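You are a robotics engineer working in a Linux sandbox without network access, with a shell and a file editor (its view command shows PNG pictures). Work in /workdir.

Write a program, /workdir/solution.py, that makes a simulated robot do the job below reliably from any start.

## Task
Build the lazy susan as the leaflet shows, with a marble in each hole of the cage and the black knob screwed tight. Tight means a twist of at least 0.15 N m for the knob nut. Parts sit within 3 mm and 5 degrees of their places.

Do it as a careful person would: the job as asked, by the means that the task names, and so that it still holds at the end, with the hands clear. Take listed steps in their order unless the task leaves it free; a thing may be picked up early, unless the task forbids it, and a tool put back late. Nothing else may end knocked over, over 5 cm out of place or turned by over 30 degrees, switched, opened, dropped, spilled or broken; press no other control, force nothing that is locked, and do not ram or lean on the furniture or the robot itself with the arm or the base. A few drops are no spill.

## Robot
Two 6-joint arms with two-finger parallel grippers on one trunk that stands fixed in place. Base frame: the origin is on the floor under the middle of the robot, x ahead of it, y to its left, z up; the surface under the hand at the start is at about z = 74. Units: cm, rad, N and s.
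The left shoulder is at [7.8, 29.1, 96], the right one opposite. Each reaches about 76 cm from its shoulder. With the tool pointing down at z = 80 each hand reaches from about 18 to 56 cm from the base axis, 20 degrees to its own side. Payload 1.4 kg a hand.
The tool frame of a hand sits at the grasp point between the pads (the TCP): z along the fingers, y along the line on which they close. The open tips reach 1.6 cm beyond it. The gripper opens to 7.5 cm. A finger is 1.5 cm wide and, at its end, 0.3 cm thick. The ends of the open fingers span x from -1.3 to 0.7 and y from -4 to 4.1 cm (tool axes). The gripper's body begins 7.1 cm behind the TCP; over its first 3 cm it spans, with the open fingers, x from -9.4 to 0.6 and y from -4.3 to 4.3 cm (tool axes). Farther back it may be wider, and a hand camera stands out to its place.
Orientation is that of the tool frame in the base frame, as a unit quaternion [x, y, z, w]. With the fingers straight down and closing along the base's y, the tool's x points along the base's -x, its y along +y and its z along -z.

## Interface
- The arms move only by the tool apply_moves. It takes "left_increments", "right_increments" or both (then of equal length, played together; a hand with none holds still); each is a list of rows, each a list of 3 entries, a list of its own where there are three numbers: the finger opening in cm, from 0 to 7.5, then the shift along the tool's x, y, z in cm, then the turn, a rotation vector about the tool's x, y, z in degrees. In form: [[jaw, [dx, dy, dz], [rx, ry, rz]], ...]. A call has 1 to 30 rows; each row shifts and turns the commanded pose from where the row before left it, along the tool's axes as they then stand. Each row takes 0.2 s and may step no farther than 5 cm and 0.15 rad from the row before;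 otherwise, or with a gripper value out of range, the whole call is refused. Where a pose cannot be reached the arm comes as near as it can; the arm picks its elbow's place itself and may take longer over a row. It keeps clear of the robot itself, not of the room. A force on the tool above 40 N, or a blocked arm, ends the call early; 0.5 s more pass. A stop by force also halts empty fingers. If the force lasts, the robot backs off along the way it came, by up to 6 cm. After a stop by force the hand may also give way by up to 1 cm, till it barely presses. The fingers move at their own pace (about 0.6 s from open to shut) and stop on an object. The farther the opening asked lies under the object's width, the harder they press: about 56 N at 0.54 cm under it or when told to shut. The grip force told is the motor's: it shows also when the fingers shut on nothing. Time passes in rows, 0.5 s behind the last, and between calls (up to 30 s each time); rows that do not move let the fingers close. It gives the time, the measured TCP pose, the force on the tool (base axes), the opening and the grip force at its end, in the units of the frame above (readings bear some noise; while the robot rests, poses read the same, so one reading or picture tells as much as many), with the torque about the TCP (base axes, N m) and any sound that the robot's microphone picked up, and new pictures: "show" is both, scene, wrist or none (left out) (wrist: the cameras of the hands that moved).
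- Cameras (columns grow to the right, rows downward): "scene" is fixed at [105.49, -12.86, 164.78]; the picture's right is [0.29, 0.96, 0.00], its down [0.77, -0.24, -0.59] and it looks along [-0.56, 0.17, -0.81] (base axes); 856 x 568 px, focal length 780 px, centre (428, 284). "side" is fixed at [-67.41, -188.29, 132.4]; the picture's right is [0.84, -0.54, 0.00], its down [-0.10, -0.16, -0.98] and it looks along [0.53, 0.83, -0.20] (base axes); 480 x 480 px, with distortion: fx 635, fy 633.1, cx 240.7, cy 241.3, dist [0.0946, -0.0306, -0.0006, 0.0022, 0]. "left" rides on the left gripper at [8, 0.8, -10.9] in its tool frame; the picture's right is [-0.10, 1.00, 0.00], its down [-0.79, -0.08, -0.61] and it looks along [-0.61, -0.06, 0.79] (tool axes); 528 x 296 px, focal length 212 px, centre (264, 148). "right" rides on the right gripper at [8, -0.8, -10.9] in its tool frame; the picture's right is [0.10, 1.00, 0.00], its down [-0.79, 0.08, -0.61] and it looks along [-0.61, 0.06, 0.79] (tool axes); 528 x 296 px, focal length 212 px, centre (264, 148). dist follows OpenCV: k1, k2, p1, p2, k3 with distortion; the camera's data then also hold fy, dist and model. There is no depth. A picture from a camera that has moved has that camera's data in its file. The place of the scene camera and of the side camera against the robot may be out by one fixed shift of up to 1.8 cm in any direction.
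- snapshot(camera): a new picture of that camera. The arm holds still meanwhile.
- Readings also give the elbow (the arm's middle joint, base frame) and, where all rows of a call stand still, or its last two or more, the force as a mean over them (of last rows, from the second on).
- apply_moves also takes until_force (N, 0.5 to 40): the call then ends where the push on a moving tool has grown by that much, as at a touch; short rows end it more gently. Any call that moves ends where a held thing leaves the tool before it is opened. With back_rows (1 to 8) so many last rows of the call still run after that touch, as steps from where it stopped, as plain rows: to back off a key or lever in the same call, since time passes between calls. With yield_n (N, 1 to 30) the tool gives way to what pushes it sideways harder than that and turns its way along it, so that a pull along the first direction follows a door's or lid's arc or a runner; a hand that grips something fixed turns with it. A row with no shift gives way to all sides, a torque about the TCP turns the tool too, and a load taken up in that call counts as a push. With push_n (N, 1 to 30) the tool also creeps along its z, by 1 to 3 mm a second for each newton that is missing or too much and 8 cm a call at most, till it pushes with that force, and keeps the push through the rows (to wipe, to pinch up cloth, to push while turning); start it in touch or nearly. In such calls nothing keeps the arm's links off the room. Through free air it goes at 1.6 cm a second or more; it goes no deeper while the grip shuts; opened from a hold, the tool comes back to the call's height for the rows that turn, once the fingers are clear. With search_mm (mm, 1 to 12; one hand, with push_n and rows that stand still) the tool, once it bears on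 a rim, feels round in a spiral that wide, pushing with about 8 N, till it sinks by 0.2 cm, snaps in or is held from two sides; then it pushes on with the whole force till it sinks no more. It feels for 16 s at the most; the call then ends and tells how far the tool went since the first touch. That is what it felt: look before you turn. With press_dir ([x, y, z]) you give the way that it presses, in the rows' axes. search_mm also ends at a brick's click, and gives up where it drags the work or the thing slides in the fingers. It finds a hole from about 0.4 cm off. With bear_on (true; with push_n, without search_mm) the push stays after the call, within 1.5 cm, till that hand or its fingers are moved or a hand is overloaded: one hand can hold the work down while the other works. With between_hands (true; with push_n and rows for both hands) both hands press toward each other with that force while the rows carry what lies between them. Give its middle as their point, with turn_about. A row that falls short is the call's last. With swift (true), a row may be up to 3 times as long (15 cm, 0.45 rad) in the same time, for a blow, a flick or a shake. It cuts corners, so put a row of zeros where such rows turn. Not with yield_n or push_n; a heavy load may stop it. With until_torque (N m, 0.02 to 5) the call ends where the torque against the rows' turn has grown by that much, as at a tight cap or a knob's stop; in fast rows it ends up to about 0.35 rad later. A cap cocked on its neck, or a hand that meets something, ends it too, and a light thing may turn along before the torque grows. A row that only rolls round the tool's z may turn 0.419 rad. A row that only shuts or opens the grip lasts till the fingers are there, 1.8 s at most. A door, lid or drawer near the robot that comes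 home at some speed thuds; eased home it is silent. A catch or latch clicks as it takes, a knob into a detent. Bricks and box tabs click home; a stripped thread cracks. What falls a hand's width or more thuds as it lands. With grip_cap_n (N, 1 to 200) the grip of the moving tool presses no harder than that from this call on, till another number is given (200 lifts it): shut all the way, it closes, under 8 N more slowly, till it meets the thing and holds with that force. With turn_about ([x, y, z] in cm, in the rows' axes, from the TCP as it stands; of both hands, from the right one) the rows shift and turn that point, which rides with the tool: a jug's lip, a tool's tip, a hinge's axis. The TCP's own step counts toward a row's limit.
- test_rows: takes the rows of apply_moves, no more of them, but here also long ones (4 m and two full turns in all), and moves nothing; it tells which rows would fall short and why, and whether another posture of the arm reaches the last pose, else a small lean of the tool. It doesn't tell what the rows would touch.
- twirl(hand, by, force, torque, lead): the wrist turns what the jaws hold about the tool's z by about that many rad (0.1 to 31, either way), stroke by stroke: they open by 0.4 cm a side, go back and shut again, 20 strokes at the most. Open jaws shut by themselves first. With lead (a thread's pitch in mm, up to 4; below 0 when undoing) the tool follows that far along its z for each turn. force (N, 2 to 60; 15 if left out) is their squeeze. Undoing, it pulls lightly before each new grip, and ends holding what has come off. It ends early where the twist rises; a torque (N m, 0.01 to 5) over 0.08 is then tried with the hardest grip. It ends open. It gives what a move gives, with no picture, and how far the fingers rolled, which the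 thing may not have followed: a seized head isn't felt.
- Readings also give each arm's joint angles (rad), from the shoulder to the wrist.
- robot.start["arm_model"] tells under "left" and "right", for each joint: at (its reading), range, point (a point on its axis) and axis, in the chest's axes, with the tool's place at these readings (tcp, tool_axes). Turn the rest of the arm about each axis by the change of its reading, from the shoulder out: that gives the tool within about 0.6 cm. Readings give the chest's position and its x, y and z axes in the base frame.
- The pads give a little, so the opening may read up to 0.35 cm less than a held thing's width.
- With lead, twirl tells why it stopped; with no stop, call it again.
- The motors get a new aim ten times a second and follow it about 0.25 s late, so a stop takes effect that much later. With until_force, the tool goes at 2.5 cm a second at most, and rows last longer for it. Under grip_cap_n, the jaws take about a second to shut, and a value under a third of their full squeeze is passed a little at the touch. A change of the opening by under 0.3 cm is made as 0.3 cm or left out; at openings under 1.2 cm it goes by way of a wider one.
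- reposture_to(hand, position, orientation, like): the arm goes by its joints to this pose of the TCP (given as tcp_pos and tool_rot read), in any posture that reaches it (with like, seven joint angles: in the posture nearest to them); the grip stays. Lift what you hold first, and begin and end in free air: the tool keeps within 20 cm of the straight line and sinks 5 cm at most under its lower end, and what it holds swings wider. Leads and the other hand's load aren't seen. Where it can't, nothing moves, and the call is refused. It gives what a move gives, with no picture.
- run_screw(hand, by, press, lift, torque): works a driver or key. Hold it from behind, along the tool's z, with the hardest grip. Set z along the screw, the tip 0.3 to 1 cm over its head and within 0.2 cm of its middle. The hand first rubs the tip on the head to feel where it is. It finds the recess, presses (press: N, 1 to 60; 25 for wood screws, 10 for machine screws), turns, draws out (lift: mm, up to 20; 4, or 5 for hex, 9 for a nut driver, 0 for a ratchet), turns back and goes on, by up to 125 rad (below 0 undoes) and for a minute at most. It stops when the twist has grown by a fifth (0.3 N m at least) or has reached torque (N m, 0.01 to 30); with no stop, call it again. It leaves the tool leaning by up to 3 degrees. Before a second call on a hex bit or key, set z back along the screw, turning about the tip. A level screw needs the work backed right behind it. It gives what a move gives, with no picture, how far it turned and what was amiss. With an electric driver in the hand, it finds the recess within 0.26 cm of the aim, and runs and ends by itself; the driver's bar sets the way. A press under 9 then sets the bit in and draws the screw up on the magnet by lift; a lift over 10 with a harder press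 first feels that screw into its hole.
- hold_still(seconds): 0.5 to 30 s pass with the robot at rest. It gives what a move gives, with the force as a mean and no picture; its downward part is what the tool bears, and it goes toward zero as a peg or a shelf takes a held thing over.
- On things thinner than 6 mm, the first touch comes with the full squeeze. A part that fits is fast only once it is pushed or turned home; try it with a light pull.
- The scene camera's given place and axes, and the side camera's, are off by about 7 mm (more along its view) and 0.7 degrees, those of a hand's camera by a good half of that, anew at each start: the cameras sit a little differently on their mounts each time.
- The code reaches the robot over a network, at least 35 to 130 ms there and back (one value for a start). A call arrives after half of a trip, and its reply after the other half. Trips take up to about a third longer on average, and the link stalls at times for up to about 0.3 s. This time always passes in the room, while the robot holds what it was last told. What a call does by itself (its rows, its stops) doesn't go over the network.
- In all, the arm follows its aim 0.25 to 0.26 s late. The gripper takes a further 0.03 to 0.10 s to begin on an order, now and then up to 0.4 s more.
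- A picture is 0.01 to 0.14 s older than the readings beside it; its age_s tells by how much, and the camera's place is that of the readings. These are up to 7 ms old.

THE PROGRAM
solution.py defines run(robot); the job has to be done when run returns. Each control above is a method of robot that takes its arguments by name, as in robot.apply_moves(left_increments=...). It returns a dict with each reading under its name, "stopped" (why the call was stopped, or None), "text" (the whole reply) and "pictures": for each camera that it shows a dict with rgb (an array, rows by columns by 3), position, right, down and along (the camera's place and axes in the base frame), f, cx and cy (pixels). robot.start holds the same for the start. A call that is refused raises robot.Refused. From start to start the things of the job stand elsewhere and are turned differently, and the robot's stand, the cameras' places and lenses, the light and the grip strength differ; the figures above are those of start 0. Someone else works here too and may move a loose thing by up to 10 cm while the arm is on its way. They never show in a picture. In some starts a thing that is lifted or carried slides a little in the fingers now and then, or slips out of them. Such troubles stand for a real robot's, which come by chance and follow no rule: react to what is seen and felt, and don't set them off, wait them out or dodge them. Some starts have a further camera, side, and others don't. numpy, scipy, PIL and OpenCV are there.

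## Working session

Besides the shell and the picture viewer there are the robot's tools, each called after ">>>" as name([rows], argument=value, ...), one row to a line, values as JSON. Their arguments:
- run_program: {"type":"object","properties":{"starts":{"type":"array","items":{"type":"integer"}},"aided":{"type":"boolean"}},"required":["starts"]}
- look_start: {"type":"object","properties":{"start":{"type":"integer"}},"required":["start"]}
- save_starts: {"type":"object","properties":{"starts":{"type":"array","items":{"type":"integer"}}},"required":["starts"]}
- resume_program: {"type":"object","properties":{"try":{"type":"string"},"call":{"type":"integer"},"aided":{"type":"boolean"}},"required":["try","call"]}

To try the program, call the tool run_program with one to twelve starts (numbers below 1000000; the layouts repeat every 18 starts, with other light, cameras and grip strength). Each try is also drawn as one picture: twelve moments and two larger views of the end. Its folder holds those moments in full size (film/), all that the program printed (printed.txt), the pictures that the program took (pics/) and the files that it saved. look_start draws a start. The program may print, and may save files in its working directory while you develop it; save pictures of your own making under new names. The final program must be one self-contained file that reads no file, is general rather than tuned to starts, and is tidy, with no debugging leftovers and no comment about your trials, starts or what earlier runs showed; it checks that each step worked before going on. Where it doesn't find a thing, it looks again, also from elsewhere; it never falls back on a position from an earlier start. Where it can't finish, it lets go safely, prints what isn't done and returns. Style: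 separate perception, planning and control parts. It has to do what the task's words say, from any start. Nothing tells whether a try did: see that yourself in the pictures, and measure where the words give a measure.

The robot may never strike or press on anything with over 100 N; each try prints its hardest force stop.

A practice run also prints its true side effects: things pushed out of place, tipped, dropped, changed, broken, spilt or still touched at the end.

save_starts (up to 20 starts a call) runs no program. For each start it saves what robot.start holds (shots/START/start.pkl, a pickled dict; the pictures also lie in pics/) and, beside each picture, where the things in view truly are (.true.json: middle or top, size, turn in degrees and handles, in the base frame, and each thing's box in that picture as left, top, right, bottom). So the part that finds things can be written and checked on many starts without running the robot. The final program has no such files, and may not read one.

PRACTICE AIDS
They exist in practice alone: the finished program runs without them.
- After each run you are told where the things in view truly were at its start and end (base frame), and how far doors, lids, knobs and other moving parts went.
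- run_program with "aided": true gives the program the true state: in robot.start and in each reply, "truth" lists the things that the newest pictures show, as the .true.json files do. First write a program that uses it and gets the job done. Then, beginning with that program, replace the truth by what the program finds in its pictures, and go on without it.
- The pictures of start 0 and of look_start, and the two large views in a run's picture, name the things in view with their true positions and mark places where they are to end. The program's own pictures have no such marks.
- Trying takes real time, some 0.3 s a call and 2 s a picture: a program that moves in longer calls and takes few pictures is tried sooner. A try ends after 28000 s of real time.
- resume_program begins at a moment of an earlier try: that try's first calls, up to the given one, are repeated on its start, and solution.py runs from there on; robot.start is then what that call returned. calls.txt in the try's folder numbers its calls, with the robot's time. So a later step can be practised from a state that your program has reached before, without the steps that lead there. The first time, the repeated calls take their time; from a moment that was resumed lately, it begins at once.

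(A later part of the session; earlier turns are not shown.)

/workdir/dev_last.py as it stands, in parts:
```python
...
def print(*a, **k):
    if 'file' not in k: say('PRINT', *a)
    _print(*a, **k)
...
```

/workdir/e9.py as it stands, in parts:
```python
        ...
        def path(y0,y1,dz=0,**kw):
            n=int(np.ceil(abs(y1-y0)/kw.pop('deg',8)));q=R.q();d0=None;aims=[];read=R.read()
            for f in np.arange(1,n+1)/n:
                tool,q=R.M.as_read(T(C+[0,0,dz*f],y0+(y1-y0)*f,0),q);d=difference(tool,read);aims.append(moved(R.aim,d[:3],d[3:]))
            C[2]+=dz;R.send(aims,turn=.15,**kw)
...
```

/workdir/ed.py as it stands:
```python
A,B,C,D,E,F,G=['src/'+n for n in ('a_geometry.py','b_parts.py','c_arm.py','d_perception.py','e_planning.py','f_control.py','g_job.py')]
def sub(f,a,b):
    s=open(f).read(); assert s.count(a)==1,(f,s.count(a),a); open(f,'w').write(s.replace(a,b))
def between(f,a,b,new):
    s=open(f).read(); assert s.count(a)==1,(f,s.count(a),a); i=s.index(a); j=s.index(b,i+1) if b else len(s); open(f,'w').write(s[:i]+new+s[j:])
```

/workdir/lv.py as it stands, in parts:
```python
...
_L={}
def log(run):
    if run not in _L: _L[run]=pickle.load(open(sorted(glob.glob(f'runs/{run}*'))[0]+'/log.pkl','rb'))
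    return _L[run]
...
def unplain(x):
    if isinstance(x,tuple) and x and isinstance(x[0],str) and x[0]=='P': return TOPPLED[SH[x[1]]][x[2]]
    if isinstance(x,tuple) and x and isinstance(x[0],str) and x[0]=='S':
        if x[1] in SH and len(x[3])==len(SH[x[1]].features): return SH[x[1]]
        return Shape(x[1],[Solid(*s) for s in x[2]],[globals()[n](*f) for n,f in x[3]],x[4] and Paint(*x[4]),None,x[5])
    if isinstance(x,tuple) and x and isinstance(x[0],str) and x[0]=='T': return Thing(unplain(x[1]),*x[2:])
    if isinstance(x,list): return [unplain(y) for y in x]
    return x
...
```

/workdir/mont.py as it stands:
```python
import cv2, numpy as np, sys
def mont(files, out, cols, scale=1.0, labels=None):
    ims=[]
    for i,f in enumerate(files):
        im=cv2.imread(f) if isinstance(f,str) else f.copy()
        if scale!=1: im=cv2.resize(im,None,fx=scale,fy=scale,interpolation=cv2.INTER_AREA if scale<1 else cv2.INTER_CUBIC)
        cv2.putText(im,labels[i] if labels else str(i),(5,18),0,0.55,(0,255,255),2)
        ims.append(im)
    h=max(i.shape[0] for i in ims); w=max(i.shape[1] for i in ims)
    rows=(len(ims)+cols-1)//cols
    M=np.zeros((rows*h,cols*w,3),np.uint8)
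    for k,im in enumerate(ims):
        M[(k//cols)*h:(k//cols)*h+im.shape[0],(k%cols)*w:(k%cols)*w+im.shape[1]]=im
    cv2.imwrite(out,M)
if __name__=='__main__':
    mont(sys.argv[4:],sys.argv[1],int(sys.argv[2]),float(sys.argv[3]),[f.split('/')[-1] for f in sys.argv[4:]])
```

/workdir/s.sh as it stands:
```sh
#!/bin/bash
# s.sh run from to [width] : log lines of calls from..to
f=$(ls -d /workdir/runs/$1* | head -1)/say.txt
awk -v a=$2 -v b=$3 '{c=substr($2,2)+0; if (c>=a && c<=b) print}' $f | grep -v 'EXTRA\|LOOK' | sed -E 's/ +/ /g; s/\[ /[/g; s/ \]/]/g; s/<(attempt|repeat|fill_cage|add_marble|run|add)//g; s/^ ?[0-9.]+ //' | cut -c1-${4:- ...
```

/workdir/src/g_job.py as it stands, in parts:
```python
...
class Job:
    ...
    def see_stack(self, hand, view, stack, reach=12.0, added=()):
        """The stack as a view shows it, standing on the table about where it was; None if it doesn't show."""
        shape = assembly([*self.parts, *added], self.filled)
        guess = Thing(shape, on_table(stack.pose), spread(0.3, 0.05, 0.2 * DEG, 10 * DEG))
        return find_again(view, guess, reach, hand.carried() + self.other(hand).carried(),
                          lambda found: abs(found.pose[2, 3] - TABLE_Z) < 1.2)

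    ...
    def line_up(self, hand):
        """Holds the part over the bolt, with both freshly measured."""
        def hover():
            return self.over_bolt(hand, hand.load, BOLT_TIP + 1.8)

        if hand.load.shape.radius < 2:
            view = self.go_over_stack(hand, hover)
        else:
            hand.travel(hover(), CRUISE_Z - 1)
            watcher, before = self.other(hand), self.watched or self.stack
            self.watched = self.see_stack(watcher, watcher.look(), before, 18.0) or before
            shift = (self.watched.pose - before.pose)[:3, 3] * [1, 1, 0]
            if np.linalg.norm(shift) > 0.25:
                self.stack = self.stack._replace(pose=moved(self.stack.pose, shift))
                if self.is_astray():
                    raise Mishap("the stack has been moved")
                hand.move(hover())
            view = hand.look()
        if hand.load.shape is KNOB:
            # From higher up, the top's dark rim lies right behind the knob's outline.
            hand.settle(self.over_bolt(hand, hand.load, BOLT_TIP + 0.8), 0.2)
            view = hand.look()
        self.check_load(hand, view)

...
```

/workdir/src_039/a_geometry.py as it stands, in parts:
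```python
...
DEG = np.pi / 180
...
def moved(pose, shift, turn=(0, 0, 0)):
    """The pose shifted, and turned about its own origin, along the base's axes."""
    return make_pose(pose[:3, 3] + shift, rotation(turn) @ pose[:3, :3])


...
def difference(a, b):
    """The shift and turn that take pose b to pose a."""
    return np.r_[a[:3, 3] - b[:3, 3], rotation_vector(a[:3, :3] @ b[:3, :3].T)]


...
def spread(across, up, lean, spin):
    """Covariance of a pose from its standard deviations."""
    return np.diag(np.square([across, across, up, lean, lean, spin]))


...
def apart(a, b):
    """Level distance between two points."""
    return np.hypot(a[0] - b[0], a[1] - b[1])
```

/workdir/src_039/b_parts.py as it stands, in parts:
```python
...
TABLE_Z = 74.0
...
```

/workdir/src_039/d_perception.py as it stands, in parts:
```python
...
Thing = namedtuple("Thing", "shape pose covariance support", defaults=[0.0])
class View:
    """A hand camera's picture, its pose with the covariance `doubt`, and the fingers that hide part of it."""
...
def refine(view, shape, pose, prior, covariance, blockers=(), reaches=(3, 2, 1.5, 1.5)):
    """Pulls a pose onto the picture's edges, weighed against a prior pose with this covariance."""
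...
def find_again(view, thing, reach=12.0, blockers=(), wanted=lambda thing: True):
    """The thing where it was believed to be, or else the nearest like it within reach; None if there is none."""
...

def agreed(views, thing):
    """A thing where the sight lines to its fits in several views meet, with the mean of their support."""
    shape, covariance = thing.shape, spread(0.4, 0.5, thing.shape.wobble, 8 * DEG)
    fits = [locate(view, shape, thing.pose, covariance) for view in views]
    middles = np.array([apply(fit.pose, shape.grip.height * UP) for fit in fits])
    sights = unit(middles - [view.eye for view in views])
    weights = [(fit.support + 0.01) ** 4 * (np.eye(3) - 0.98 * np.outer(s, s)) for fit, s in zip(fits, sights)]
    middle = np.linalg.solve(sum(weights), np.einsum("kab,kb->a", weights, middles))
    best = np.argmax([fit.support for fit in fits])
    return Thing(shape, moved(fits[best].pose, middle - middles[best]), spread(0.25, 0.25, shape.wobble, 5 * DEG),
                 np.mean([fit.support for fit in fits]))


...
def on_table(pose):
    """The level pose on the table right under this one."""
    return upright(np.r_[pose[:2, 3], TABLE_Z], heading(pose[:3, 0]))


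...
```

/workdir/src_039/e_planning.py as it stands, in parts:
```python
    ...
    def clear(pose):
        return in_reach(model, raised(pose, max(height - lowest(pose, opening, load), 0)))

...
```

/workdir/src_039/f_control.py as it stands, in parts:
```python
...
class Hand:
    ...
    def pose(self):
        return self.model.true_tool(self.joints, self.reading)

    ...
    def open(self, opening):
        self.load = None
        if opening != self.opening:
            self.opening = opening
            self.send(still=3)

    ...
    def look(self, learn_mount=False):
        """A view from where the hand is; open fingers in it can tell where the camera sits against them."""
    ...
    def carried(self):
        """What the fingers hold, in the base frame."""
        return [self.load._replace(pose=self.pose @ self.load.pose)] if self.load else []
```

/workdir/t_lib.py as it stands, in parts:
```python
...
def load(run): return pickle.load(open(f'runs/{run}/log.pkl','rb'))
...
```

>>> run_program(starts=[5004,4028,1010,17,2018,4031], aided=true)

```text
start 5004: the program ran to its end; ended at 1076 s after 714 calls; force stops 0; side effects: none; picture: runs/048_start5004/film.png
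truly, at the start (base frame, cm): turntable base middle [58.5, 1.1, 78.8], turned 116.0 degrees; bush middle [65.5, -37.0, 77.3], turned -90.0 degrees; marble cage middle [62.0, -25.0, 75.6], turned -90.0 degrees; marble middle [39.0, -21.0, 75.1], turned -37.0 degrees; marble middle [50.5, -24.8, 75.9], turned 180.0 degrees; marble middle [46.9, -29.3, 76.2], turned 177.0 degrees; marble middle [46.3, -8.0, 75.1], turned -118.0 degrees; marble middle [45.7, -20.0, 75.9], turned 170.0 degrees; marble middle [37.2, -30.7, 75.1], turned 83.0 degrees; turntable top middle [54.4, 31.0, 76.2], turned -80.0 degrees; thick washer middle [58.0, -37.0, 75.0], turned -90.0 degrees; knob nut middle [44.1, -36.5, 76.6], turned 71.0 degrees; yellow t-shirt middle [51.7, -58.7, 76.3], its own corners (two of the hem, then the upper outer ends) [[53.7, -67.5, 74.2], [59.6, -60.5, 75.5], [60.5, -53.1, 75.1], [41.6, -62.1, 74.1]], the middle of its top edge [55.0, -47.9, 75.4], 24% lying open; turntable tray middle [54.4, 31.0, 74.7], turned -80.0 degrees; marble tray middle [56.5, -28.5, 75.0], turned -90.0 degrees
truly, at the end (base frame, cm): turntable base middle [33.4, 0.1, 78.8], turned 117.0 degrees; bush middle [33.4, 0.2, 78.7], turned -25.0 degrees; marble cage middle [33.4, 0.2, 77.0], turned -46.0 degrees; marble middle [39.6, 1.7, 77.1], turned -18.0 degrees; marble middle [37.8, -4.2, 77.1], turned -143.0 degrees; marble middle [31.8, -5.7, 77.1], turned -103.0 degrees; marble middle [29.2, 4.6, 77.1], turned -94.0 degrees; marble middle [27.5, -1.2, 77.1], turned -157.0 degrees; marble middle [35.2, 6.3, 77.1], turned -137.0 degrees; turntable top middle [33.4, 0.1, 79.8], turned -124.0 degrees; thick washer middle [58.0, -37.0, 75.0], turned -90.0 degrees; knob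 nut middle [44.1, -36.5, 76.6], turned 71.0 degrees; turntable tray middle [54.4, 31.0, 74.7], turned -80.0 degrees; marble tray middle [56.5, -28.5, 75.0], turned -90.0 degrees; yellow t-shirt middle [51.7, -58.7, 76.3], its own corners (two of the hem, then the upper outer ends) [[53.7, -67.5, 74.2], [59.6, -60.5, 75.5], [60.5, -53.1, 75.1], [41.6, -62.1, 74.1]], the middle of its top edge [55.0, -47.9, 75.4], 24% lying open
Trying again: a marble has jumped out of the cage.
The lazy susan is built.

start 4028: the program ran to its end; ended at 1341 s after 848 calls; force stops 0; side effects: none; picture: runs/048_start4028/film.png
truly, at the start (base frame, cm): turntable base middle [54.3, -11.7, 78.8], turned -1.0 degrees; bush middle [65.5, -47.0, 77.3], turned -90.0 degrees; marble cage middle [62.0, -35.0, 75.6], turned -90.0 degrees; marble middle [39.4, -28.2, 75.1], turned -153.0 degrees; marble middle [48.7, -28.9, 76.2], turned 113.0 degrees; marble middle [32.5, -38.9, 75.1], turned -158.0 degrees; marble middle [39.6, -33.0, 75.1], turned 42.0 degrees; marble middle [48.2, -34.0, 76.2], turned -144.0 degrees; marble middle [32.4, -43.8, 75.1], turned -68.0 degrees; turntable top middle [52.5, 13.8, 76.2], turned -87.0 degrees; thick washer middle [58.0, -47.0, 75.0], turned -90.0 degrees; knob nut middle [47.4, -44.9, 76.6], turned -88.0 degrees; yellow t-shirt middle [51.7, -68.7, 76.3], its own corners (two of the hem, then the upper outer ends) [[53.7, -77.5, 74.2], [59.6, -70.5, 75.5], [60.5, -63.1, 75.1], [41.6, -72.1, 74.1]], the middle of its top edge [55.0, -57.9, 75.4], 24% lying open; turntable tray middle [52.5, 13.8, 74.7], turned -87.0 degrees; marble tray middle [56.5, -38.5, 75.0], turned -90.0 degrees
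truly, at the end (base frame, cm): turntable base middle [28.6, -2.6, 78.8], turned 4.0 degrees; bush middle [28.6, -2.6, 78.7], turned -28.0 degrees; marble cage middle [28.7, -2.5, 77.0], turned -35.0 degrees; marble middle [23.6, 1.1, 77.1], turned -97.0 degrees; marble middle [34.3, 0.1, 77.1], turned -128.0 degrees; marble middle [23.1, -5.2, 77.1], turned -116.0 degrees; marble middle [33.8, -6.2, 77.1], turned 8.0 degrees; marble middle [29.2, 3.8, 77.1], turned -71.0 degrees; marble middle [28.1, -8.8, 77.1], turned -31.0 degrees; turntable top middle [28.7, -2.5, 79.8], turned -129.0 degrees; thick washer middle [58.0, -47.0, 75.0], turned -90.0 degrees; knob nut middle [47.4, -44.9, 76.6], turned -88.0 degrees; marble tray middle [56.5, -38.5, 75.0], turned -90.0 degrees; turntable tray middle [52.5, 13.8, 74.7], turned -87.0 degrees
Trying again: a marble has jumped out of the cage.
Trying again: the top didn't go onto its post.
Trying again: the top didn't go onto its post.
Trying again: the top slipped out of the fingers.
The lazy susan is built.

start 1010: the program ran to its end; ended at 1004 s after 623 calls; force stops 0; side effects: none; picture: runs/048_start1010/film.png
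truly, at the start (base frame, cm): turntable base middle [54.6, -2.6, 78.8], turned 75.0 degrees; bush middle [65.5, -42.0, 77.3], turned -90.0 degrees; marble cage middle [62.0, -30.0, 75.6], turned -90.0 degrees; marble middle [50.5, -29.8, 75.9], turned 26.0 degrees; marble middle [34.3, -21.1, 75.1], turned 138.0 degrees; marble middle [44.0, -36.3, 76.2], turned -2.0 degrees; marble middle [45.7, -25.0, 75.9], turned 180.0 degrees; marble middle [45.7, -29.8, 75.9], turned 60.0 degrees; marble middle [43.9, -42.3, 75.7], turned -169.0 degrees; turntable top middle [54.3, 26.8, 76.2], turned -84.0 degrees; thick washer middle [58.0, -42.0, 75.0], turned -90.0 degrees; knob nut middle [25.7, -32.9, 76.0], turned -84.0 degrees; yellow t-shirt middle [51.7, -63.7, 76.3], its own corners (two of the hem, then the upper outer ends) [[53.7, -72.5, 74.2], [59.6, -65.5, 75.5], [60.5, -58.1, 75.1], [41.6, -67.1, 74.1]], the middle of its top edge [55.0, -52.9, 75.4], 24% lying open; marble tray middle [56.5, -33.5, 75.0], turned -90.0 degrees; turntable tray middle [54.3, 26.8, 74.7], turned -84.0 degrees
truly, at the end (base frame, cm): turntable base middle [30.0, 1.4, 78.8], turned 75.0 degrees; bush middle [30.0, 1.5, 78.7], turned -25.0 degrees; marble cage middle [30.1, 1.5, 77.0], turned -37.0 degrees; marble middle [25.2, 5.3, 77.1], turned 86.0 degrees; marble middle [35.9, 3.9, 77.1], turned 169.0 degrees; marble middle [29.3, -4.6, 77.1], turned 85.0 degrees; marble middle [30.7, 7.6, 77.1], turned -162.0 degrees; marble middle [35.0, -2.1, 77.1], turned 90.0 degrees; marble middle [24.4, -0.8, 77.1], turned -136.0 degrees; turntable top middle [30.1, 1.5, 79.8], turned -128.0 degrees; thick washer middle [58.0, -42.0, 75.0], turned -90.0 degrees; knob nut middle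 [25.7, -32.9, 76.0], turned -84.0 degrees; turntable tray middle [54.3, 26.8, 74.7], turned -84.0 degrees; marble tray middle [56.5, -33.5, 75.0], turned -90.0 degrees
truly, parts that move: brown carton back bottom flap turns from 90 (shut) to 0 (open) degrees: 0 at the start, 0 to 0 on the way, 0 at the end; brown carton left bottom flap turns from 90 (shut) to 0 (open) degrees: 0 at the start, 0 to 0 on the way, 0 at the end; brown carton front bottom flap turns from 90 (shut) to 0 (open) degrees: 0 at the start, 0 to 0 on the way, 0 at the end; brown carton right bottom flap turns from 90 (shut) to 0 (open) degrees: -0 at the start, -0 to -0 on the way, -0 at the end
Trying again: a marble has jumped out of the cage.
The lazy susan is built.

start 17: the program ran to its end; ended at 1001 s after 618 calls; force stops 0; side effects: none; picture: runs/048_start17/film.png
truly, at the start (base frame, cm): turntable base middle [49.8, -3.1, 78.8], turned 39.0 degrees; bush middle [65.5, -42.0, 77.3], turned -90.0 degrees; marble cage middle [62.0, -30.0, 75.6], turned -90.0 degrees; marble middle [50.5, -25.0, 75.9], turned 180.0 degrees; marble middle [50.5, -29.8, 75.9], turned 180.0 degrees; marble middle [50.3, -37.9, 75.7], turned -91.0 degrees; marble middle [45.7, -25.0, 75.9], turned 180.0 degrees; marble middle [45.7, -29.8, 75.9], turned 180.0 degrees; marble middle [45.9, -41.4, 75.7], turned -11.0 degrees; turntable top middle [54.6, 27.4, 76.2], turned -81.0 degrees; thick washer middle [58.0, -42.0, 75.0], turned -90.0 degrees; knob nut middle [39.8, -36.9, 76.0], turned 120.0 degrees; turntable tray middle [54.6, 27.4, 74.7], turned -81.0 degrees; yellow t-shirt middle [51.7, -63.7, 76.3], its own corners (two of the hem, then the upper outer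 ends) [[53.7, -72.5, 74.2], [59.6, -65.5, 75.5], [60.5, -58.1, 75.1], [41.6, -67.1, 74.1]], the middle of its top edge [55.0, -52.9, 75.4], 24% lying open; marble tray middle [56.5, -33.5, 75.0], turned -90.0 degrees
truly, at the end (base frame, cm): turntable base middle [32.6, -0.6, 78.8], turned 39.0 degrees; bush middle [32.6, -0.5, 78.7], turned -26.0 degrees; marble cage middle [32.7, -0.5, 77.0], turned -39.0 degrees; marble middle [27.8, 3.5, 77.1], turned -157.0 degrees; marble middle [33.6, 5.7, 77.1], turned -126.0 degrees; marble middle [31.6, -6.6, 77.1], turned -37.0 degrees; marble middle [38.5, 1.9, 77.1], turned -170.0 degrees; marble middle [37.5, -4.3, 77.1], turned -94.0 degrees; marble middle [26.8, -2.8, 77.1], turned 34.0 degrees; turntable top middle [32.6, -0.5, 79.8], turned -127.0 degrees; thick washer middle [58.0, -42.0, 75.0], turned -90.0 degrees; knob nut middle [39.8, -36.9, 76.0], turned 120.0 degrees; turntable tray middle [54.6, 27.4, 74.7], turned -81.0 degrees; marble tray middle [56.5, -33.5, 75.0], turned -90.0 degrees; yellow t-shirt middle [51.7, -63.7, 76.3], its own corners (two of the hem, then the upper outer ends) [[53.7, -72.5, 74.2], [59.6, -65.5, 75.5], [60.5, -58.1, 75.1], [41.6, -67.1, 74.1]], the middle of its top edge [55.0, -52.9, 75.4], 24% lying open
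Trying again: a marble has jumped out of the cage.
The lazy susan is built.

start 2018: the program ran to its end; ended at 1084 s after 676 calls; force stops 0; side effects: none; picture: runs/048_start2018/film.png
truly, at the start (base frame, cm): turntable base middle [54.6, -2.6, 78.8], turned 75.0 degrees; bush middle [65.5, -42.0, 77.3], turned -90.0 degrees; marble cage middle [62.0, -30.0, 75.6], turned -90.0 degrees; marble middle [50.5, -29.8, 75.9], turned 26.0 degrees; marble middle [34.3, -21.1, 75.1], turned 138.0 degrees; marble middle [44.0, -36.3, 76.2], turned -2.0 degrees; marble middle [45.7, -25.0, 75.9], turned 180.0 degrees; marble middle [45.7, -29.8, 75.9], turned 60.0 degrees; marble middle [43.9, -42.3, 75.7], turned -169.0 degrees; turntable top middle [54.3, 26.8, 76.2], turned -84.0 degrees; thick washer middle [58.0, -42.0, 75.0], turned -90.0 degrees; knob nut middle [25.7, -32.9, 76.0], turned -84.0 degrees; turntable tray middle [54.3, 26.8, 74.7], turned -84.0 degrees; yellow t-shirt middle [51.7, -63.7, 76.3], its own corners (two of the hem, then the upper outer ends) [[53.7, -72.5, 74.2], [59.6, -65.5, 75.5], [60.5, -58.1, 75.1], [41.6, -67.1, 74.1]], the middle of its top edge [55.0, -52.9, 75.4], 24% lying open; marble tray middle [56.5, -33.5, 75.0], turned -90.0 degrees
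truly, at the end (base frame, cm): turntable base middle [29.8, -1.9, 78.8], turned 80.0 degrees; bush middle [29.9, -1.9, 78.7], turned -26.0 degrees; marble cage middle [29.9, -1.8, 77.0], turned -44.0 degrees; marble middle [25.5, 2.6, 77.1], turned 84.0 degrees; marble middle [31.4, 4.3, 77.1], turned 175.0 degrees; marble middle [34.5, -6.1, 77.1], turned 47.0 degrees; marble middle [24.0, -3.4, 77.1], turned -140.0 degrees; marble middle [36.0, -0.1, 77.1], turned 100.0 degrees; marble middle [28.4, -7.9, 77.1], turned -129.0 degrees; turntable top middle [29.9, -1.8, 79.8], turned -127.0 degrees; thick washer middle [58.0, -42.0, 75.0], turned -90.0 degrees; knob nut middle [25.7, -32.9, 76.0], turned -84.0 degrees; turntable tray middle [54.3, 26.8, 74.7], turned -84.0 degrees; marble tray middle [56.5, -33.5, 75.0], turned -90.0 degrees; yellow t-shirt middle [51.7, -63.7, 76.3], its own corners (two of the hem, then the upper outer ends) [[53.7, -72.5, 74.2], [59.6, -65.5, 75.5], [60.5, -58.1, 75.1], [41.6, -67.1, 74.1]], the middle of its top edge [55.0, -52.9, 75.4], 24% lying open
Trying again: a marble has jumped out of the cage.
The lazy susan is built.

start 4031: the program ran to its end; ended at 1032 s after 612 calls; force stops 0; side effects: none; picture: runs/048_start4031/film.png
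truly, at the start (base frame, cm): turntable base middle [49.8, -3.1, 78.8], turned 39.0 degrees; bush middle [65.5, -42.0, 77.3], turned -90.0 degrees; marble cage middle [62.0, -30.0, 75.6], turned -90.0 degrees; marble middle [50.5, -25.0, 75.9], turned 180.0 degrees; marble middle [50.5, -29.8, 75.9], turned 180.0 degrees; marble middle [50.3, -37.9, 75.7], turned -91.0 degrees; marble middle [45.7, -25.0, 75.9], turned 180.0 degrees; marble middle [45.7, -29.8, 75.9], turned 180.0 degrees; marble middle [45.9, -41.4, 75.7], turned -11.0 degrees; turntable top middle [54.6, 27.4, 76.2], turned -81.0 degrees; thick washer middle [58.0, -42.0, 75.0], turned -90.0 degrees; knob nut middle [39.8, -36.9, 76.0], turned 120.0 degrees; yellow t-shirt middle [51.7, -63.7, 76.3], its own corners (two of the hem, then the upper outer ends) [[53.7, -72.5, 74.2], [59.6, -65.5, 75.5], [60.5, -58.1, 75.1], [41.6, -67.1, 74.1]], the middle of its top edge [55.0, -52.9, 75.4], 24% lying open; marble tray middle [56.5, -33.5, 75.0], turned -90.0 degrees; turntable tray middle [54.6, 27.4, 74.7], turned -81.0 degrees
truly, at the end (base frame, cm): turntable base middle [32.5, 0.9, 78.8], turned 40.0 degrees; bush middle [32.5, 1.0, 78.7], turned -25.0 degrees; marble cage middle [32.5, 1.0, 77.0], turned -36.0 degrees; marble middle [27.0, -1.5, 77.1], turned 169.0 degrees; marble middle [32.0, -5.0, 77.1], turned -110.0 degrees; marble middle [27.5, 4.7, 77.1], turned -34.0 degrees; marble middle [33.3, 7.2, 77.1], turned -163.0 degrees; marble middle [38.3, 3.6, 77.1], turned -132.0 degrees; marble middle [37.6, -2.6, 77.1], turned 50.0 degrees; turntable top middle [32.5, 1.0, 79.8], turned -125.0 degrees; thick washer middle [58.0, -42.0, 75.0], turned -90.0 degrees; knob nut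 middle [39.8, -36.9, 76.0], turned 120.0 degrees; turntable tray middle [54.6, 27.4, 74.7], turned -81.0 degrees; marble tray middle [56.5, -33.5, 75.0], turned -90.0 degrees; yellow t-shirt middle [51.7, -63.7, 76.3], its own corners (two of the hem, then the upper outer ends) [[53.7, -72.5, 74.2], [59.6, -65.5, 75.5], [60.5, -58.1, 75.1], [41.6, -67.1, 74.1]], the middle of its top edge [55.0, -52.9, 75.4], 24% lying open
Trying again: a marble has jumped out of the cage.
The lazy susan is built.
```

```bash
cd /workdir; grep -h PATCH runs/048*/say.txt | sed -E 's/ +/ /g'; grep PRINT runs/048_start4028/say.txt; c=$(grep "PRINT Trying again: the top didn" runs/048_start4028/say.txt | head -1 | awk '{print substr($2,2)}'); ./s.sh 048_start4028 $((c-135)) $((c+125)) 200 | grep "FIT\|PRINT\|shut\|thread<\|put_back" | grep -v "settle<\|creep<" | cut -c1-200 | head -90
```

```text
 997.8 c620 PATCH [ 50.28 -58.41 74.64] 0.82 None
 996.6 c617 PATCH [ 46.87 -58.57 74.78] 0.75 None
1077.8 c673 PATCH [ 50.06 -58.47 74.72] 0.91 None
1025.1 c609 PATCH [ 47.28 -58.68 74.47] 0.62 None
 684.3 c433 PRINT Trying again: a marble has jumped out of the cage.
 998.9 c634 PRINT Trying again: the top didn't go onto its post.
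1112.3 c711 PRINT Trying again: the top didn't go onto its post.
1181.2 c753 PRINT Trying again: the top slipped out of the fingers.
1336.4 c847 PRINT The lazy susan is built.
c500 FIT 95 recognise marble [41.16 -28.63 73.93] sup 1.00 sd [0.1 0.01 0.18] err [1.76 -0.43 -0.27] tilt 0/0.0 0.0s
c506 . r shut<grasp<pick_up n 3 p [41.17 -28.76 75.74] yt 2 1 lag [-0.22 -0.24 0.15] F [-0.4 -0.9 0.9] Tz 0.0 w 2.1 
c509 FIT 96 find_again stack [30.64 -2.85 74.06] sup 0.83 sd [0.01 0.01 0.03] err [2. -0.07 0.06] tilt 0/0.8 0.1s
c509 FIT 96 measure_load marble [25.72 1.05 85.55] sup 1.00 sd [0.02 0.02 0.04] err [2.01 -0.07 -0.15] tilt 8/1.1 moved [0.01 -0.01 -0.03] [-0. -0. -0.] 0.0s
c519 FIT 97 find_again stack [30.64 -2.67 74.14] sup 0.83 sd [0.01 0.01 0.03] err [1.94 0.09 0.14] tilt 0/0.4 0.1s
c522 FIT 98 find_again marble [34.06 -44.07 74.11] sup 1.00 sd [0.11 0.04 0.3] err [1.66 -0.27 -0.09] tilt 0/0.0 0.0s
c524 FIT 99 recognise marble [34.06 -44.05 74.01] sup 0.97 sd [0.09 0.04 0.19] err [1.66 -0.25 -0.19] tilt 0/0.0 0.0s
c530 . r shut<grasp<pick_up n 3 p [34.06 -44.06 75.8] yt -27 1 lag [-0.44 -0.3 0.22] F [0.1 0.7 2.3] Tz 0.02 w 2.1 
c533 FIT 100 find_again stack [30.57 -2.77 74.14] sup 0.83 sd [0.01 0.01 0.02] err [1.89 0.04 0.14] tilt 0/0.4 0.1s
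c533 FIT 100 measure_load marble [30.35 -8.74 85.44] sup 0.86 sd [0.03 0.02 0.04] err [1.74 -0.15 -0.06] tilt 1/1.1 moved [0.04 -0.04 0.01] [-0.01 -0. 0.] 0.0s
c543 FIT 101 find_again stack [30.58 -2.71 74.15] sup 0.82 sd [0.01 0.01 0.03] err [1.9 0.07 0.15] tilt 0/0.4 0.1s
c546 FIT 102 find_again marble NONE
c549 FIT 103 scan marble [34.1 -39.08 74.34] sup 0.88 sd [0.19 0.03 0.39] err [1.6 -0.18 0.14] tilt 0/0.0 0.1s
c551 FIT 104 scan marble [81.44 -64.27 74.51] sup 0.65 sd [0.33 0.17 0.22] err [48.94 -25.37 0.31] tilt 0/0.0 0.2s
c553 FIT 105 scan marble [35.62 -6.98 77.08] sup 1.00 sd [0.03 0.15 0.37] err [1.82 -0.58 0.88] tilt 8/0.0 0.0s
c553 FIT 105 scan marble [36.25 -0.71 76.86] sup 0.90 sd [0.03 0.22 0.35] err [1.85 -0.71 0.66] tilt 3/0.0 0.0s
c553 FIT 105 scan marble [31.45 2.72 76.84] sup 0.86 sd [0.04 0.25 0.33] err [2.05 -0.78 0.64] tilt 5/0.0 0.0s
c555 FIT 106 scan marble [33.98 -38.8 74.38] sup 1.00 sd [0.19 0.19 0.35] err [1.48 0.1 0.18] tilt 0/0.0 0.1s
c555 FIT 106 scan marble [29.73 -9.31 76.84] sup 1.00 sd [0.14 0.17 0.37] err [1.53 -0.41 0.64] tilt 1/0.0 0.1s
c555 FIT 106 scan marble [25.39 0.19 76.79] sup 1.00 sd [0.08 0.26 0.33] err [1.69 -0.51 0.59] tilt 10/0.0 0.1s
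c555 FIT 106 scan marble [35.29 -6.72 76.66] sup 1.00 sd [0.2 0.19 0.34] err [1.49 -0.32 0.46] tilt 8/0.0 0.1s
c555 FIT 106 scan marble [36.07 -0.39 76.4] sup 0.90 sd [0.2 0.24 0.31] err [1.67 -0.39 0.2] tilt 3/0.0 0.1s
c558 FIT 107 find_again marble [34.15 -39.13 74.21] sup 0.96 sd [0.11 0.03 0.29] err [1.65 -0.23 0.01] tilt 0/0.0 0.0s
c560 FIT 108 recognise marble [34.12 -39.25 74.07] sup 0.97 sd [0.09 0.03 0.19] err [1.62 -0.35 -0.13] tilt 0/0.0 0.0s
c566 . r shut<grasp<pick_up n 3 p [33.98 -39.23 75.77] yt -18 0 lag [-0.54 -0.23 0.14] F [4. -0.7 0.2] Tz -0.04 w 2.1 
c569 FIT 109 find_again stack [30.55 -2.79 74.07] sup 0.88 sd [0.01 0.01 0.03] err [1.89 0. 0.07] tilt 0/0.5 0.1s
c569 FIT 109 measure_load marble [25.54 -5.08 85.71] sup 0.70 sd [0.02 0.02 0.04] err [1.74 -0.08 -0.19] tilt 0/0.2 moved [0.03 0.01 0.13] [0. -0. -0.] 0.0s
c583 FIT 110 find_again stack [30.64 -2.6 74.25] sup 0.83 sd [0.01 0.01 0.03] err [2.05 -0.02 0.25] tilt 0/0.3 0.1s
c586 FIT 111 find_again stack [30.36 -2.52 74.11] sup 0.82 sd [0.01 0.01 0.03] err [1.81 0.06 0.11] tilt 0/0.6 0.1s
c587 FIT 112 find_again stack [30.68 -2.37 74.] sup 0.86 sd [0.03 0.11 0.07] err [2.04 0.25 -0.] tilt 0/0.6 0.1s
c590 FIT 113 find_again top [54.26 14.02 74.58] sup 0.89 sd [0.01 0.01 0.02] err [1.66 0.22 -0.13] tilt 0/0.2 0.0s
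c592 FIT 114 recognise top [54.26 14.08 74.58] sup 0.87 sd [0.01 0. 0.01] err [1.66 0.28 -0.14] tilt 0/0.2 0.0s
c600 . l shut<grasp<pick_up n 3 p [53.97 14.18 77.55] yt -18 8 lag [-0.24 -0.02 -0.14] F [-10.1 2.7 0.9] Tz 0.02 w 4.26 
c603 FIT 115 find_again stack [30.34 -3.49 74.27] sup 0.67 sd [0.03 0.11 0.08] err [1.73 -0.96 0.27] tilt 0/0.8 0.1s
c605 FIT 116 measure_load top [30.14 -3.88 85.97] sup 0.94 sd [0. 0. 0.01] err [1.63 -0.07 -0.05] tilt 0/0.6 moved [-0.07 -0.01 -0.1] [-0.18 -0.33 0.03] 0.2s
c614 FIT 117 find_again stack [30.26 -3.74 74.35] sup 0.57 sd [0.03 0.11 0.08] err [1.66 -1.19 0.35] tilt 0/0.5 0.1s
c616 FIT 118 measure_load top [29.98 -3.84 85.6] sup 0.95 sd [0. 0. 0.01] err [1.59 -0.15 -0.01] tilt 1/0.8 moved [0. 0. -0.] [-0.03 0.11 0.] 0.2s
c625 FIT 119 find_again stack [30.27 -3.74 74.31] sup 0.55 sd [0.04 0.12 0.09] err [1.66 -1.17 0.31] tilt 0/0.4 0.1s
c626 FIT 120 measure_load top [30. -3.88 85.17] sup 0.97 sd [0. 0. 0.01] err [1.62 -0.11 0.06] tilt 1/1.1 moved [-0. 0. -0.] [-0.01 0.02 0.] 0.2s
c634 PRINT Trying again: the top didn't go onto its post.
c635 . l travel<put_back<let_go n 15 p [53.68 14.32 80.42] yt -19 7 lag [-0.08 0.19 -0.25] F [-6.1 1.9 -2.2] Tz -0.07 w 4.26 
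c636 . l advance<put_back<let_go n 3 p [53.83 14.24 79.96] yt -19 7 lag [-0.12 0.18 -0.2] F [-11.3 4.8 -3.] Tz -0.05 w 4.26 
c637 . l advance<put_back<let_go n 3 p [54. 14.25 79.4] yt -19 7 lag [-0.04 0.22 -0.26] F [2.2 -1. -2.3] Tz -0.05 w 4.26 
c638 . l advance<put_back<let_go n 3 p [53.93 14.18 78.93] yt -19 7 lag [-0.1 0.19 -0.23] F [4.2 -1.2 -2.8] Tz -0.03 w 4.26 
c639 . l advance<put_back<let_go n 3 p [54.04 14.16 78.55] yt -19 8 lag [-0.02 0.17 -0.11] F [-0.8 0.3 0.] Tz -0.06 w 4.26 
c640 . l advance<put_back<let_go n 3 p [53.97 14.15 78.] yt -19 8 lag [-0.06 0.14 -0.16] F [0.5 0.6 -1.1] Tz -0.09 w 4.26 
c641 . l advance<put_back<let_go n 3 p [54.02 14.21 77.61] yt -19 8 lag [-0.01 0.17 -0.05] F [-0.5 0. -0.3] Tz -0.04 w 4.26 
c642 . l advance<put_back<let_go n 2 p [53.99 14.15 77.46] yt -19 8 lag [-0.01 0.13 0.19] F [8.8 -2.4 6.8] Tz -0.06 w 4.26 
c643 . l advance<put_back<let_go n 2 p [53.99 14.21 77.41] yt -19 8 lag [0.01 0.15 0.38] F [7.4 -2.4 8.8] Tz -0.07 w 4.26 
c644 . l advance<put_back<let_go n 2 p [53.98 14.24 77.38] yt -19 8 lag [0.01 0.2 0.54] F [7.5 -2.4 10.7] Tz -0.04 w 4.26 
c645 . l ease<release<put_back n 2 p [54. 14.26 77.41] yt -19 8 lag [0.03 0.22 0.35] F [6.8 -1.8 9.] Tz -0.01 w 4.26 
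c646 . l ease<release<put_back n 2 p [53.98 14.17 77.48] yt -19 8 lag [0.01 0.13 0.25] F [3. 0.1 5.2] Tz 0.0 w 4.26 
c647 . l ease<release<put_back n 2 p [53.99 14.2 77.49] yt -19 8 lag [0.02 0.16 0.17] F [-3. 0.5 4.7] Tz -0.02 w 4.26 
c648 . l open<release<put_back n 3 p [54.01 14.22 77.58] yt -19 8 lag [0.04 0.18 0.27] F [0.6 -0.5 0.1] Tz 0.03 w 6.46 
c649 . l move<release<put_back n 4 p [53.96 14.13 79.18] yt -19 8 lag [-0.01 0.09 -0.64] F [1. -0.1 -3.2] Tz -0.05 w 6.46 
c653 FIT 121 recognise top NONE
c653 FIT 121 recognise top NONE
c653 FIT 121 recognise top NONE
c653 FIT 121 recognise top NONE
c653 FIT 121 recognise top NONE
c653 FIT 121 recognise top NONE
c653 FIT 121 find_again stack NONE
c657 FIT 122 recognise top NONE
c657 FIT 122 recognise top NONE
c657 FIT 122 recognise top NONE
c657 FIT 122 recognise top NONE
c657 FIT 122 recognise top NONE
c657 FIT 122 recognise top NONE
c657 FIT 122 find_again stack NONE
c661 FIT 123 find_again stack [30.33 -2.57 74.14] sup 0.83 sd [0.01 0.01 0.03] err [1.77 -0.01 0.14] tilt 0/0.7 0.1s
c662 FIT 124 find_again stack [30.81 -2.5 74.07] sup 0.85 sd [0.03 0.12 0.09] err [2.14 0.13 0.07] tilt 0/0.8 0.1s
c665 FIT 125 find_again top [54.31 14.1 74.58] sup 0.88 sd [0.01 0.01 0.02] err [1.61 0.2 -0.14] tilt 0/0.2 0.0s
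c667 FIT 126 recognise top [54.34 14.08 74.6] sup 0.87 sd [0.01 0. 0.01] err [1.64 0.17 -0.12] tilt 0/0.2 0.0s
c677 . l shut<grasp<pick_up n 3 p [54.28 14.21 77.74] yt -18 7 lag [-0.05 0.1 -0.09] F [3.7 -2.4 3.9] Tz -0.08 w 4.24 
c680 FIT 127 find_again stack [30.32 -3.62 74.16] sup 0.56 sd [0.03 0.12 0.09] err [1.77 -1.08 0.16] tilt 0/1.0 0.1s
c682 FIT 128 measure_load top [30.01 -3.78 85.92] sup 0.94 sd [0. 0.01 0.01] err [1.6 -0.08 -0.09] tilt 0/0.1 moved [-0.01 -0.01 -0.04] [-0.05 -0.26 0.01] 0.2s
c691 FIT 129 find_again stack [30.27 -3.57 74.16] sup 0.56 sd [0.04 0.12 0.09] err [1.69 -1. 0.16] tilt 0/0.5 0.1s
c692 FIT 130 measure_load top [30.09 -3.74 85.38] sup 0.94 sd [0. 0. 0.01] err [1.7 0.03 0.06] tilt 1/1.1 moved [-0.01 0.01 -0.01] [-0.22 0.06 0.03] 0.2s
c702 FIT 131 find_again stack [30.29 -3.59 74.13] sup 0.57 sd [0.03 0.12 0.09] err [1.71 -1.01 0.13] tilt 0/0.4 0.1s
c703 FIT 132 measure_load top [29.92 -3.81 85.29] sup 0.94 sd [0. 0. 0.01] err [1.63 -0.03 0.08] tilt 1/1.1 moved [0. -0. -0.] [-0.01 0. 0.] 0.2s
c711 PRINT Trying again: the top didn't go onto its post.
c712 . l travel<put_back<let_go n 15 p [54.05 14.33 80.86] yt -18 7 lag [-0.05 0.23 -0.04] F [-0.3 0.9 -1.7] Tz -0.04 w 4.24 
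c713 . l advance<put_back<let_go n 3 p [54.14 14.31 80.12] yt -18 7 lag [-0.09 0.26 -0.28] F [-11.1 5.3 -3.1] Tz -0.05 w 4.24 
c714 . l advance<put_back<let_go n 3 p [54.2 14.26 79.73] yt -18 7 lag [-0.12 0.25 -0.15] F [-0.8 0.9 -0.5] Tz -0.05 w 4.24 
c715 . l advance<put_back<let_go n 3 p [54.24 14.28 79.1] yt -18 7 lag [-0.14 0.29 -0.29] F [-11. 4.7 -2.7] Tz -0.03 w 4.24 
c716 . l advance<put_back<let_go n 3 p [54.34 14.15 78.67] yt -18 8 lag [-0.07 0.18 -0.21] F [1. -0.9 -0.4] Tz -0.05 w 4.24 
c717 . l advance<put_back<let_go n 3 p [54.28 14.12 78.24] yt -18 8 lag [-0.1 0.09 -0.15] F [0.8 0.2 -0.8] Tz -0.04 w 4.24 
c718 . l advance<put_back<let_go n 3 p [54.15 14.32 77.79] yt -18 8 lag [-0.22 0.23 -0.1] F [-8.2 2.7 0.] Tz -0.02 w 4.24 
c719 . l advance<put_back<let_go n 2 p [54.18 14.33 77.69] yt -18 7 lag [-0.26 0.29 0.17] F [-10.9 4.6 4.7] Tz 0.01 w 4.24 
c720 . l advance<put_back<let_go n 2 p [54.18 14.32 77.64] yt -18 7 lag [-0.32 0.34 0.4] F [-12. 4.7 7.4] Tz 0.0 w 4.22 
```

```bash
cd /workdir && python lv.py 048_start4028 z430 3 112 115 117 124 127 129
```

```text
(no output)
```

View /workdir/v/lv.png

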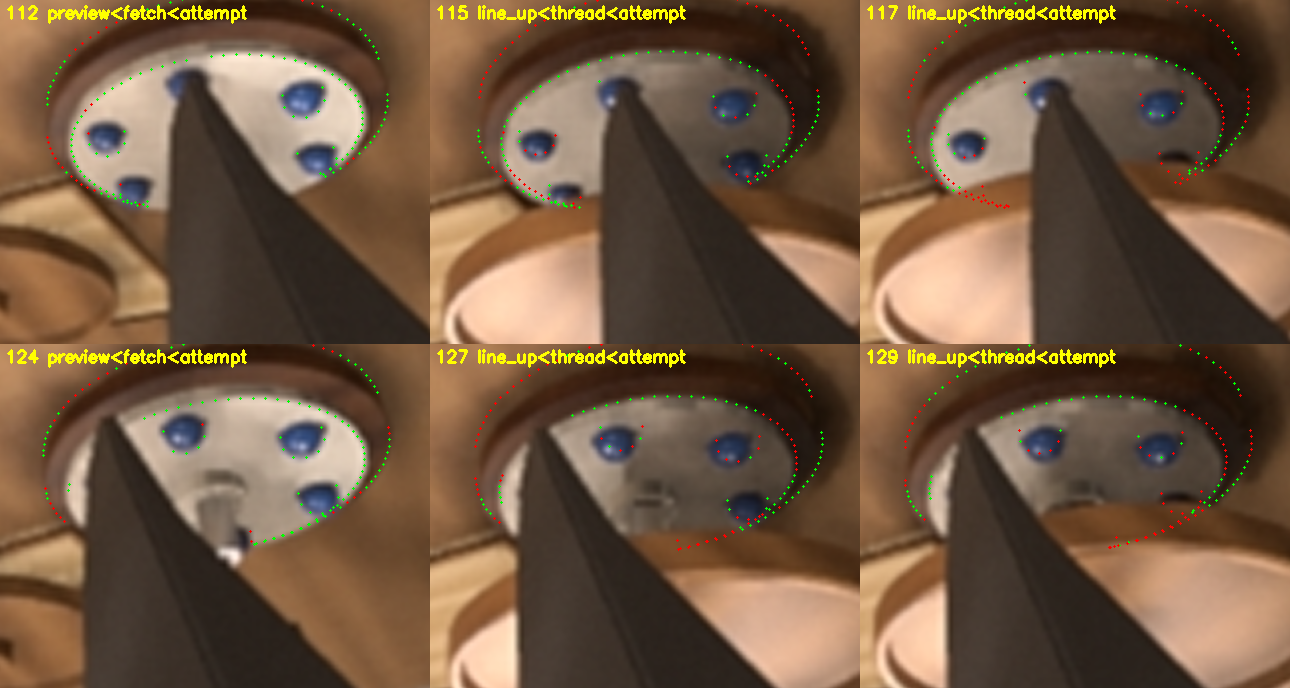

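```bash
cd /workdir; cat > st9.py <<'E'
"""collect watcher views (preview -> line_up) into one pickle"""
from lv import *
import lv,os
out=[]
for d in sorted(glob.glob('runs/0[2-4]*')):
    run=os.path.basename(d)
    if int(run[:3])<23 or not os.path.exists(d+'/log.pkl'): continue
    try: L=log(run)
    except Exception: continue
    first=None
    for j,n,a,k,r in L['fits']:
        if j<0 or n!='find_again': continue
        e=L['views'][j]
        if e['tag'].startswith('preview'): first=(e,r)
        elif e['tag'].startswith('line_up') and first and first[1] and first[0]['side']==e['side']:
            out.append(dict(run=run,j=j,e0=first[0],r0=first[1],e=e,a=a,r=r))
    lv._L.clear()
pickle.dump(out,open('watch.pkl','wb'));print(len(out))
E
timeout 560 python st9.py; cat > st10.py <<'E'
from lv import *
W=pickle.load(open('watch.pkl','rb'))
def mk(e): return View(dict(rgb=cv2.imdecode(e['jpg'],1),f=e['f'],cx=e['cx'],cy=e['cy']),e['camera'],e['doubt'],e['tool'],e['opening'])
def tb(e):
    t=[t for t in e['truth'] or [] if t['name']=='turntable base'];return np.array(t[0]['centre'][:2]) if t else None
rows=[]
for w in W:
    b=unplain(w['r0']);r=unplain(w['r']);a=unplain(w['a']);v=mk(w['e'])
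    t0,t1=tb(w['e0']),tb(w['e']);true=None if t0 is None or t1 is None else t1-t0
    cam=np.linalg.norm(difference(w['e']['camera'],w['e0']['camera'])[:3])
    still=refine(v,b.shape,b.pose,b.pose,spread(0.15,0.01,0.05*DEG,2*DEG),a[2],(1.5,1.5))
    rows.append(dict(run=w['run'],j=w['j'],top=len(b.shape.features)>5,true=true,cam=cam,old=None if not r else (r.pose-b.pose)[:2,3],so=r.support if r else 0,s0=b.support,new=(still.pose-b.pose)[:2,3],sn=still.support))
pickle.dump(rows,open('watch_rows.pkl','wb'))
for top in (False,True):
    R=[r for r in rows if r['top']==top];o=np.array([np.linalg.norm(r['old']) for r in R if r['old'] is not None]);n=np.array([np.linalg.norm(r['new']) for r in R])
    print('top' if top else 'cage',len(R),'none',len(R)-len(o),'old shift pct50/90/97',np.percentile(o,[50,90,97]),'>0.25:',(o>.25).sum(),'| still',np.percentile(n,[50,90,97,100]),'sn pct 0/5/50',np.percentile([r['sn'] for r in R],[0,5,50]),'cam moved',sum(r['cam']>.05 for r in R))
for r in rows:
    if r['old'] is None or np.linalg.norm(r['old'])>.25 or np.linalg.norm(r['new'])>.2 or (r['true'] is not None and np.linalg.norm(r['true'])>.25):
        print(r['run'][:3],r['run'][9:],r['j'],'T' if r['top'] else 'C','true',r['true'],'old',r['old'],'%.2f'%r['so'],'still',r['new'],'%.2f'%r['sn'],'first %.2f'%r['s0'],'cam %.1f'%r['cam'])
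E
OMP_NUM_THREADS=1 timeout 500 python st10.py | sed -E 's/ +/ /g' | head -90
```

```text
182
cage 82 none 0 old shift pct50/90/97 [0.07 0.12 0.13] >0.25: 0 | still [0.06 0.12 0.14 0.17] sn pct 0/5/50 [0.92 0.96 0.99] cam moved 4
top 100 none 3 old shift pct50/90/97 [0.09 0.25 1.21] >0.25: 9 | still [0.08 0.15 0.16 0.18] sn pct 0/5/50 [0.6 0.64 0.8 ] cam moved 34
028 3019 92 T true None old [-0.2 -0.98] 0.68 still [0.03 0.02] 0.86 first 0.89 cam 0.0
028 3019 94 T true None old [-0.2 -0.88] 0.58 still [0.03 0.05] 0.87 first 0.89 cam 0.0
034 4028 85 T true [0. 0.] old [-0.26 -1.09] 0.63 still [ 0.04 -0.03] 0.76 first 0.91 cam 0.0
036 4028 88 T true [0. 0.] old None 0.00 still [0.04 0.11] 0.73 first 0.84 cam 0.0
048 4028 77 T true [0. 0.] old None 0.00 still [ 0.1 -0.08] 0.60 first 0.71 cam 0.1
048 4028 115 T true [0. 0.] old [-0.35 -1.12] 0.67 still [0.04 0.07] 0.71 first 0.86 cam 0.0
048 4028 117 T true [0. 0.] old [-0.42 -1.37] 0.57 still [0.03 0.06] 0.63 first 0.86 cam 0.1
048 4028 119 T true [0. 0.] old [-0.41 -1.37] 0.55 still [0.09 0.12] 0.64 first 0.86 cam 0.1
048 4028 127 T true [0. 0.] old [-0.49 -1.12] 0.56 still [-0.01 0.07] 0.73 first 0.85 cam 0.0
048 4028 129 T true [0. 0.] old [-0.54 -1.08] 0.56 still [-0.02 0.17] 0.67 first 0.85 cam 0.0
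048 4028 131 T true [0. 0.] old [-0.53 -1.09] 0.57 still [-0.02 0.13] 0.68 first 0.85 cam 0.0
048 4028 149 T true [0. 0.] old None 0.00 still [ 0.05 -0.04] 0.71 first 0.89 cam 0.0
```

```bash
cd /workdir && python - <<'E'
from ed import *
sub(D,'''def agreed(views, thing):''','''def tracked(view, before, found, blockers):
    """A thing as found anew, if that is borne out better than its being where the same camera saw it before."""
    covariance = spread(0.15, 0.01, 0.05 * DEG, 2 * DEG)
    unmoved = refine(view, before.shape, before.pose, before.pose, covariance, blockers, (1.5, 1.5))
    return found if found and found.support > unmoved.support + 0.05 else before


def agreed(views, thing):''')
sub(G,'''            self.watched = self.see_stack(watcher, watcher.look(), before, 18.0) or before
''','''            view = watcher.look()
            self.watched = tracked(view, before, self.see_stack(watcher, view, before, 18.0), hand.carried())
''')
E
cat > st11.py <<'E'
from lv import *
import collections
W=pickle.load(open('watch.pkl','rb'));rng=np.random.default_rng(0);R=collections.defaultdict(list)
def mk(e): return View(dict(rgb=cv2.imdecode(e['jpg'],1),f=e['f'],cx=e['cx'],cy=e['cy']),e['camera'],e['doubt'],e['tool'],e['opening'])
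for i,w in enumerate(W):
    b=unplain(w['r0']);a=unplain(w['a']);v=mk(w['e'])
    for d in (0,)+((.4,.8) if i%3==0 else (2,) if i%3==1 else (6,)):
        ang=rng.uniform(0,7);before=b._replace(pose=moved(b.pose,[d*np.cos(ang),d*np.sin(ang),0]))
        guess=Thing(b.shape,on_table(before.pose),spread(0.3,0.05,0.2*DEG,10*DEG))
        f=find_again(v,guess,18.0,a[2],lambda found: abs(found.pose[2,3]-TABLE_Z)<1.2)
        e=lambda t: apart(t.pose[:3,3],b.pose[:3,3])
        R[len(b.shape.features)>5,d].append((e(f or before),e(tracked(v,before,f,a[2]))))
for k in sorted(R):
    a=np.array(R[k]);print('top' if k[0] else 'cage',k[1],len(a),'off by >0.3: old',(a[:,0]>.3).sum(),'new',(a[:,1]>.3).sum(),'| >0.6: old',(a[:,0]>.6).sum(),'new',(a[:,1]>.6).sum())
E
OMP_NUM_THREADS=1 timeout 570 python st11.py
```

```text
cage 0 82 off by >0.3: old 0 new 0 | >0.6: old 0 new 0
cage 0.4 25 off by >0.3: old 0 new 25 | >0.6: old 0 new 0
cage 0.8 25 off by >0.3: old 0 new 17 | >0.6: old 0 new 17
cage 2 26 off by >0.3: old 1 new 1 | >0.6: old 0 new 0
cage 6 31 off by >0.3: old 0 new 0 | >0.6: old 0 new 0
top 0 100 off by >0.3: old 7 new 0 | >0.6: old 7 new 0
top 0.4 36 off by >0.3: old 4 new 34 | >0.6: old 2 new 0
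top 0.8 36 off by >0.3: old 4 new 12 | >0.6: old 3 new 12
top 2 35 off by >0.3: old 11 new 11 | >0.6: old 5 new 5
top 6 29 off by >0.3: old 4 new 4 | >0.6: old 4 new 4
```

```bash
cd /workdir && python - <<'E'
from ed import *
between(D,'def tracked(view','def agreed(views','''def tracked(view, before, found, blockers):
    """A thing as found anew, unless it fits as well right by the place where the same camera saw it before."""
    covariance = spread(0.15, 0.01, 0.05 * DEG, 2 * DEG)
    close_by = refine(view, before.shape, before.pose, before.pose, covariance, blockers, (2, 1.5, 1.5))
    if found and found.support > close_by.support + 0.05:
        return found
    return close_by if close_by.support > before.shape.proof else before


''')
E
OMP_NUM_THREADS=1 timeout 570 python st11.py
```

```text
cage 0 82 off by >0.3: old 0 new 0 | >0.6: old 0 new 0
cage 0.4 25 off by >0.3: old 0 new 0 | >0.6: old 0 new 0
cage 0.8 25 off by >0.3: old 0 new 0 | >0.6: old 0 new 0
cage 2 26 off by >0.3: old 1 new 1 | >0.6: old 0 new 0
cage 6 31 off by >0.3: old 0 new 0 | >0.6: old 0 new 0
top 0 100 off by >0.3: old 7 new 0 | >0.6: old 7 new 0
top 0.4 36 off by >0.3: old 4 new 0 | >0.6: old 2 new 0
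top 0.8 36 off by >0.3: old 4 new 0 | >0.6: old 3 new 0
top 2 35 off by >0.3: old 11 new 11 | >0.6: old 5 new 5
top 6 29 off by >0.3: old 4 new 4 | >0.6: old 4 new 4
```

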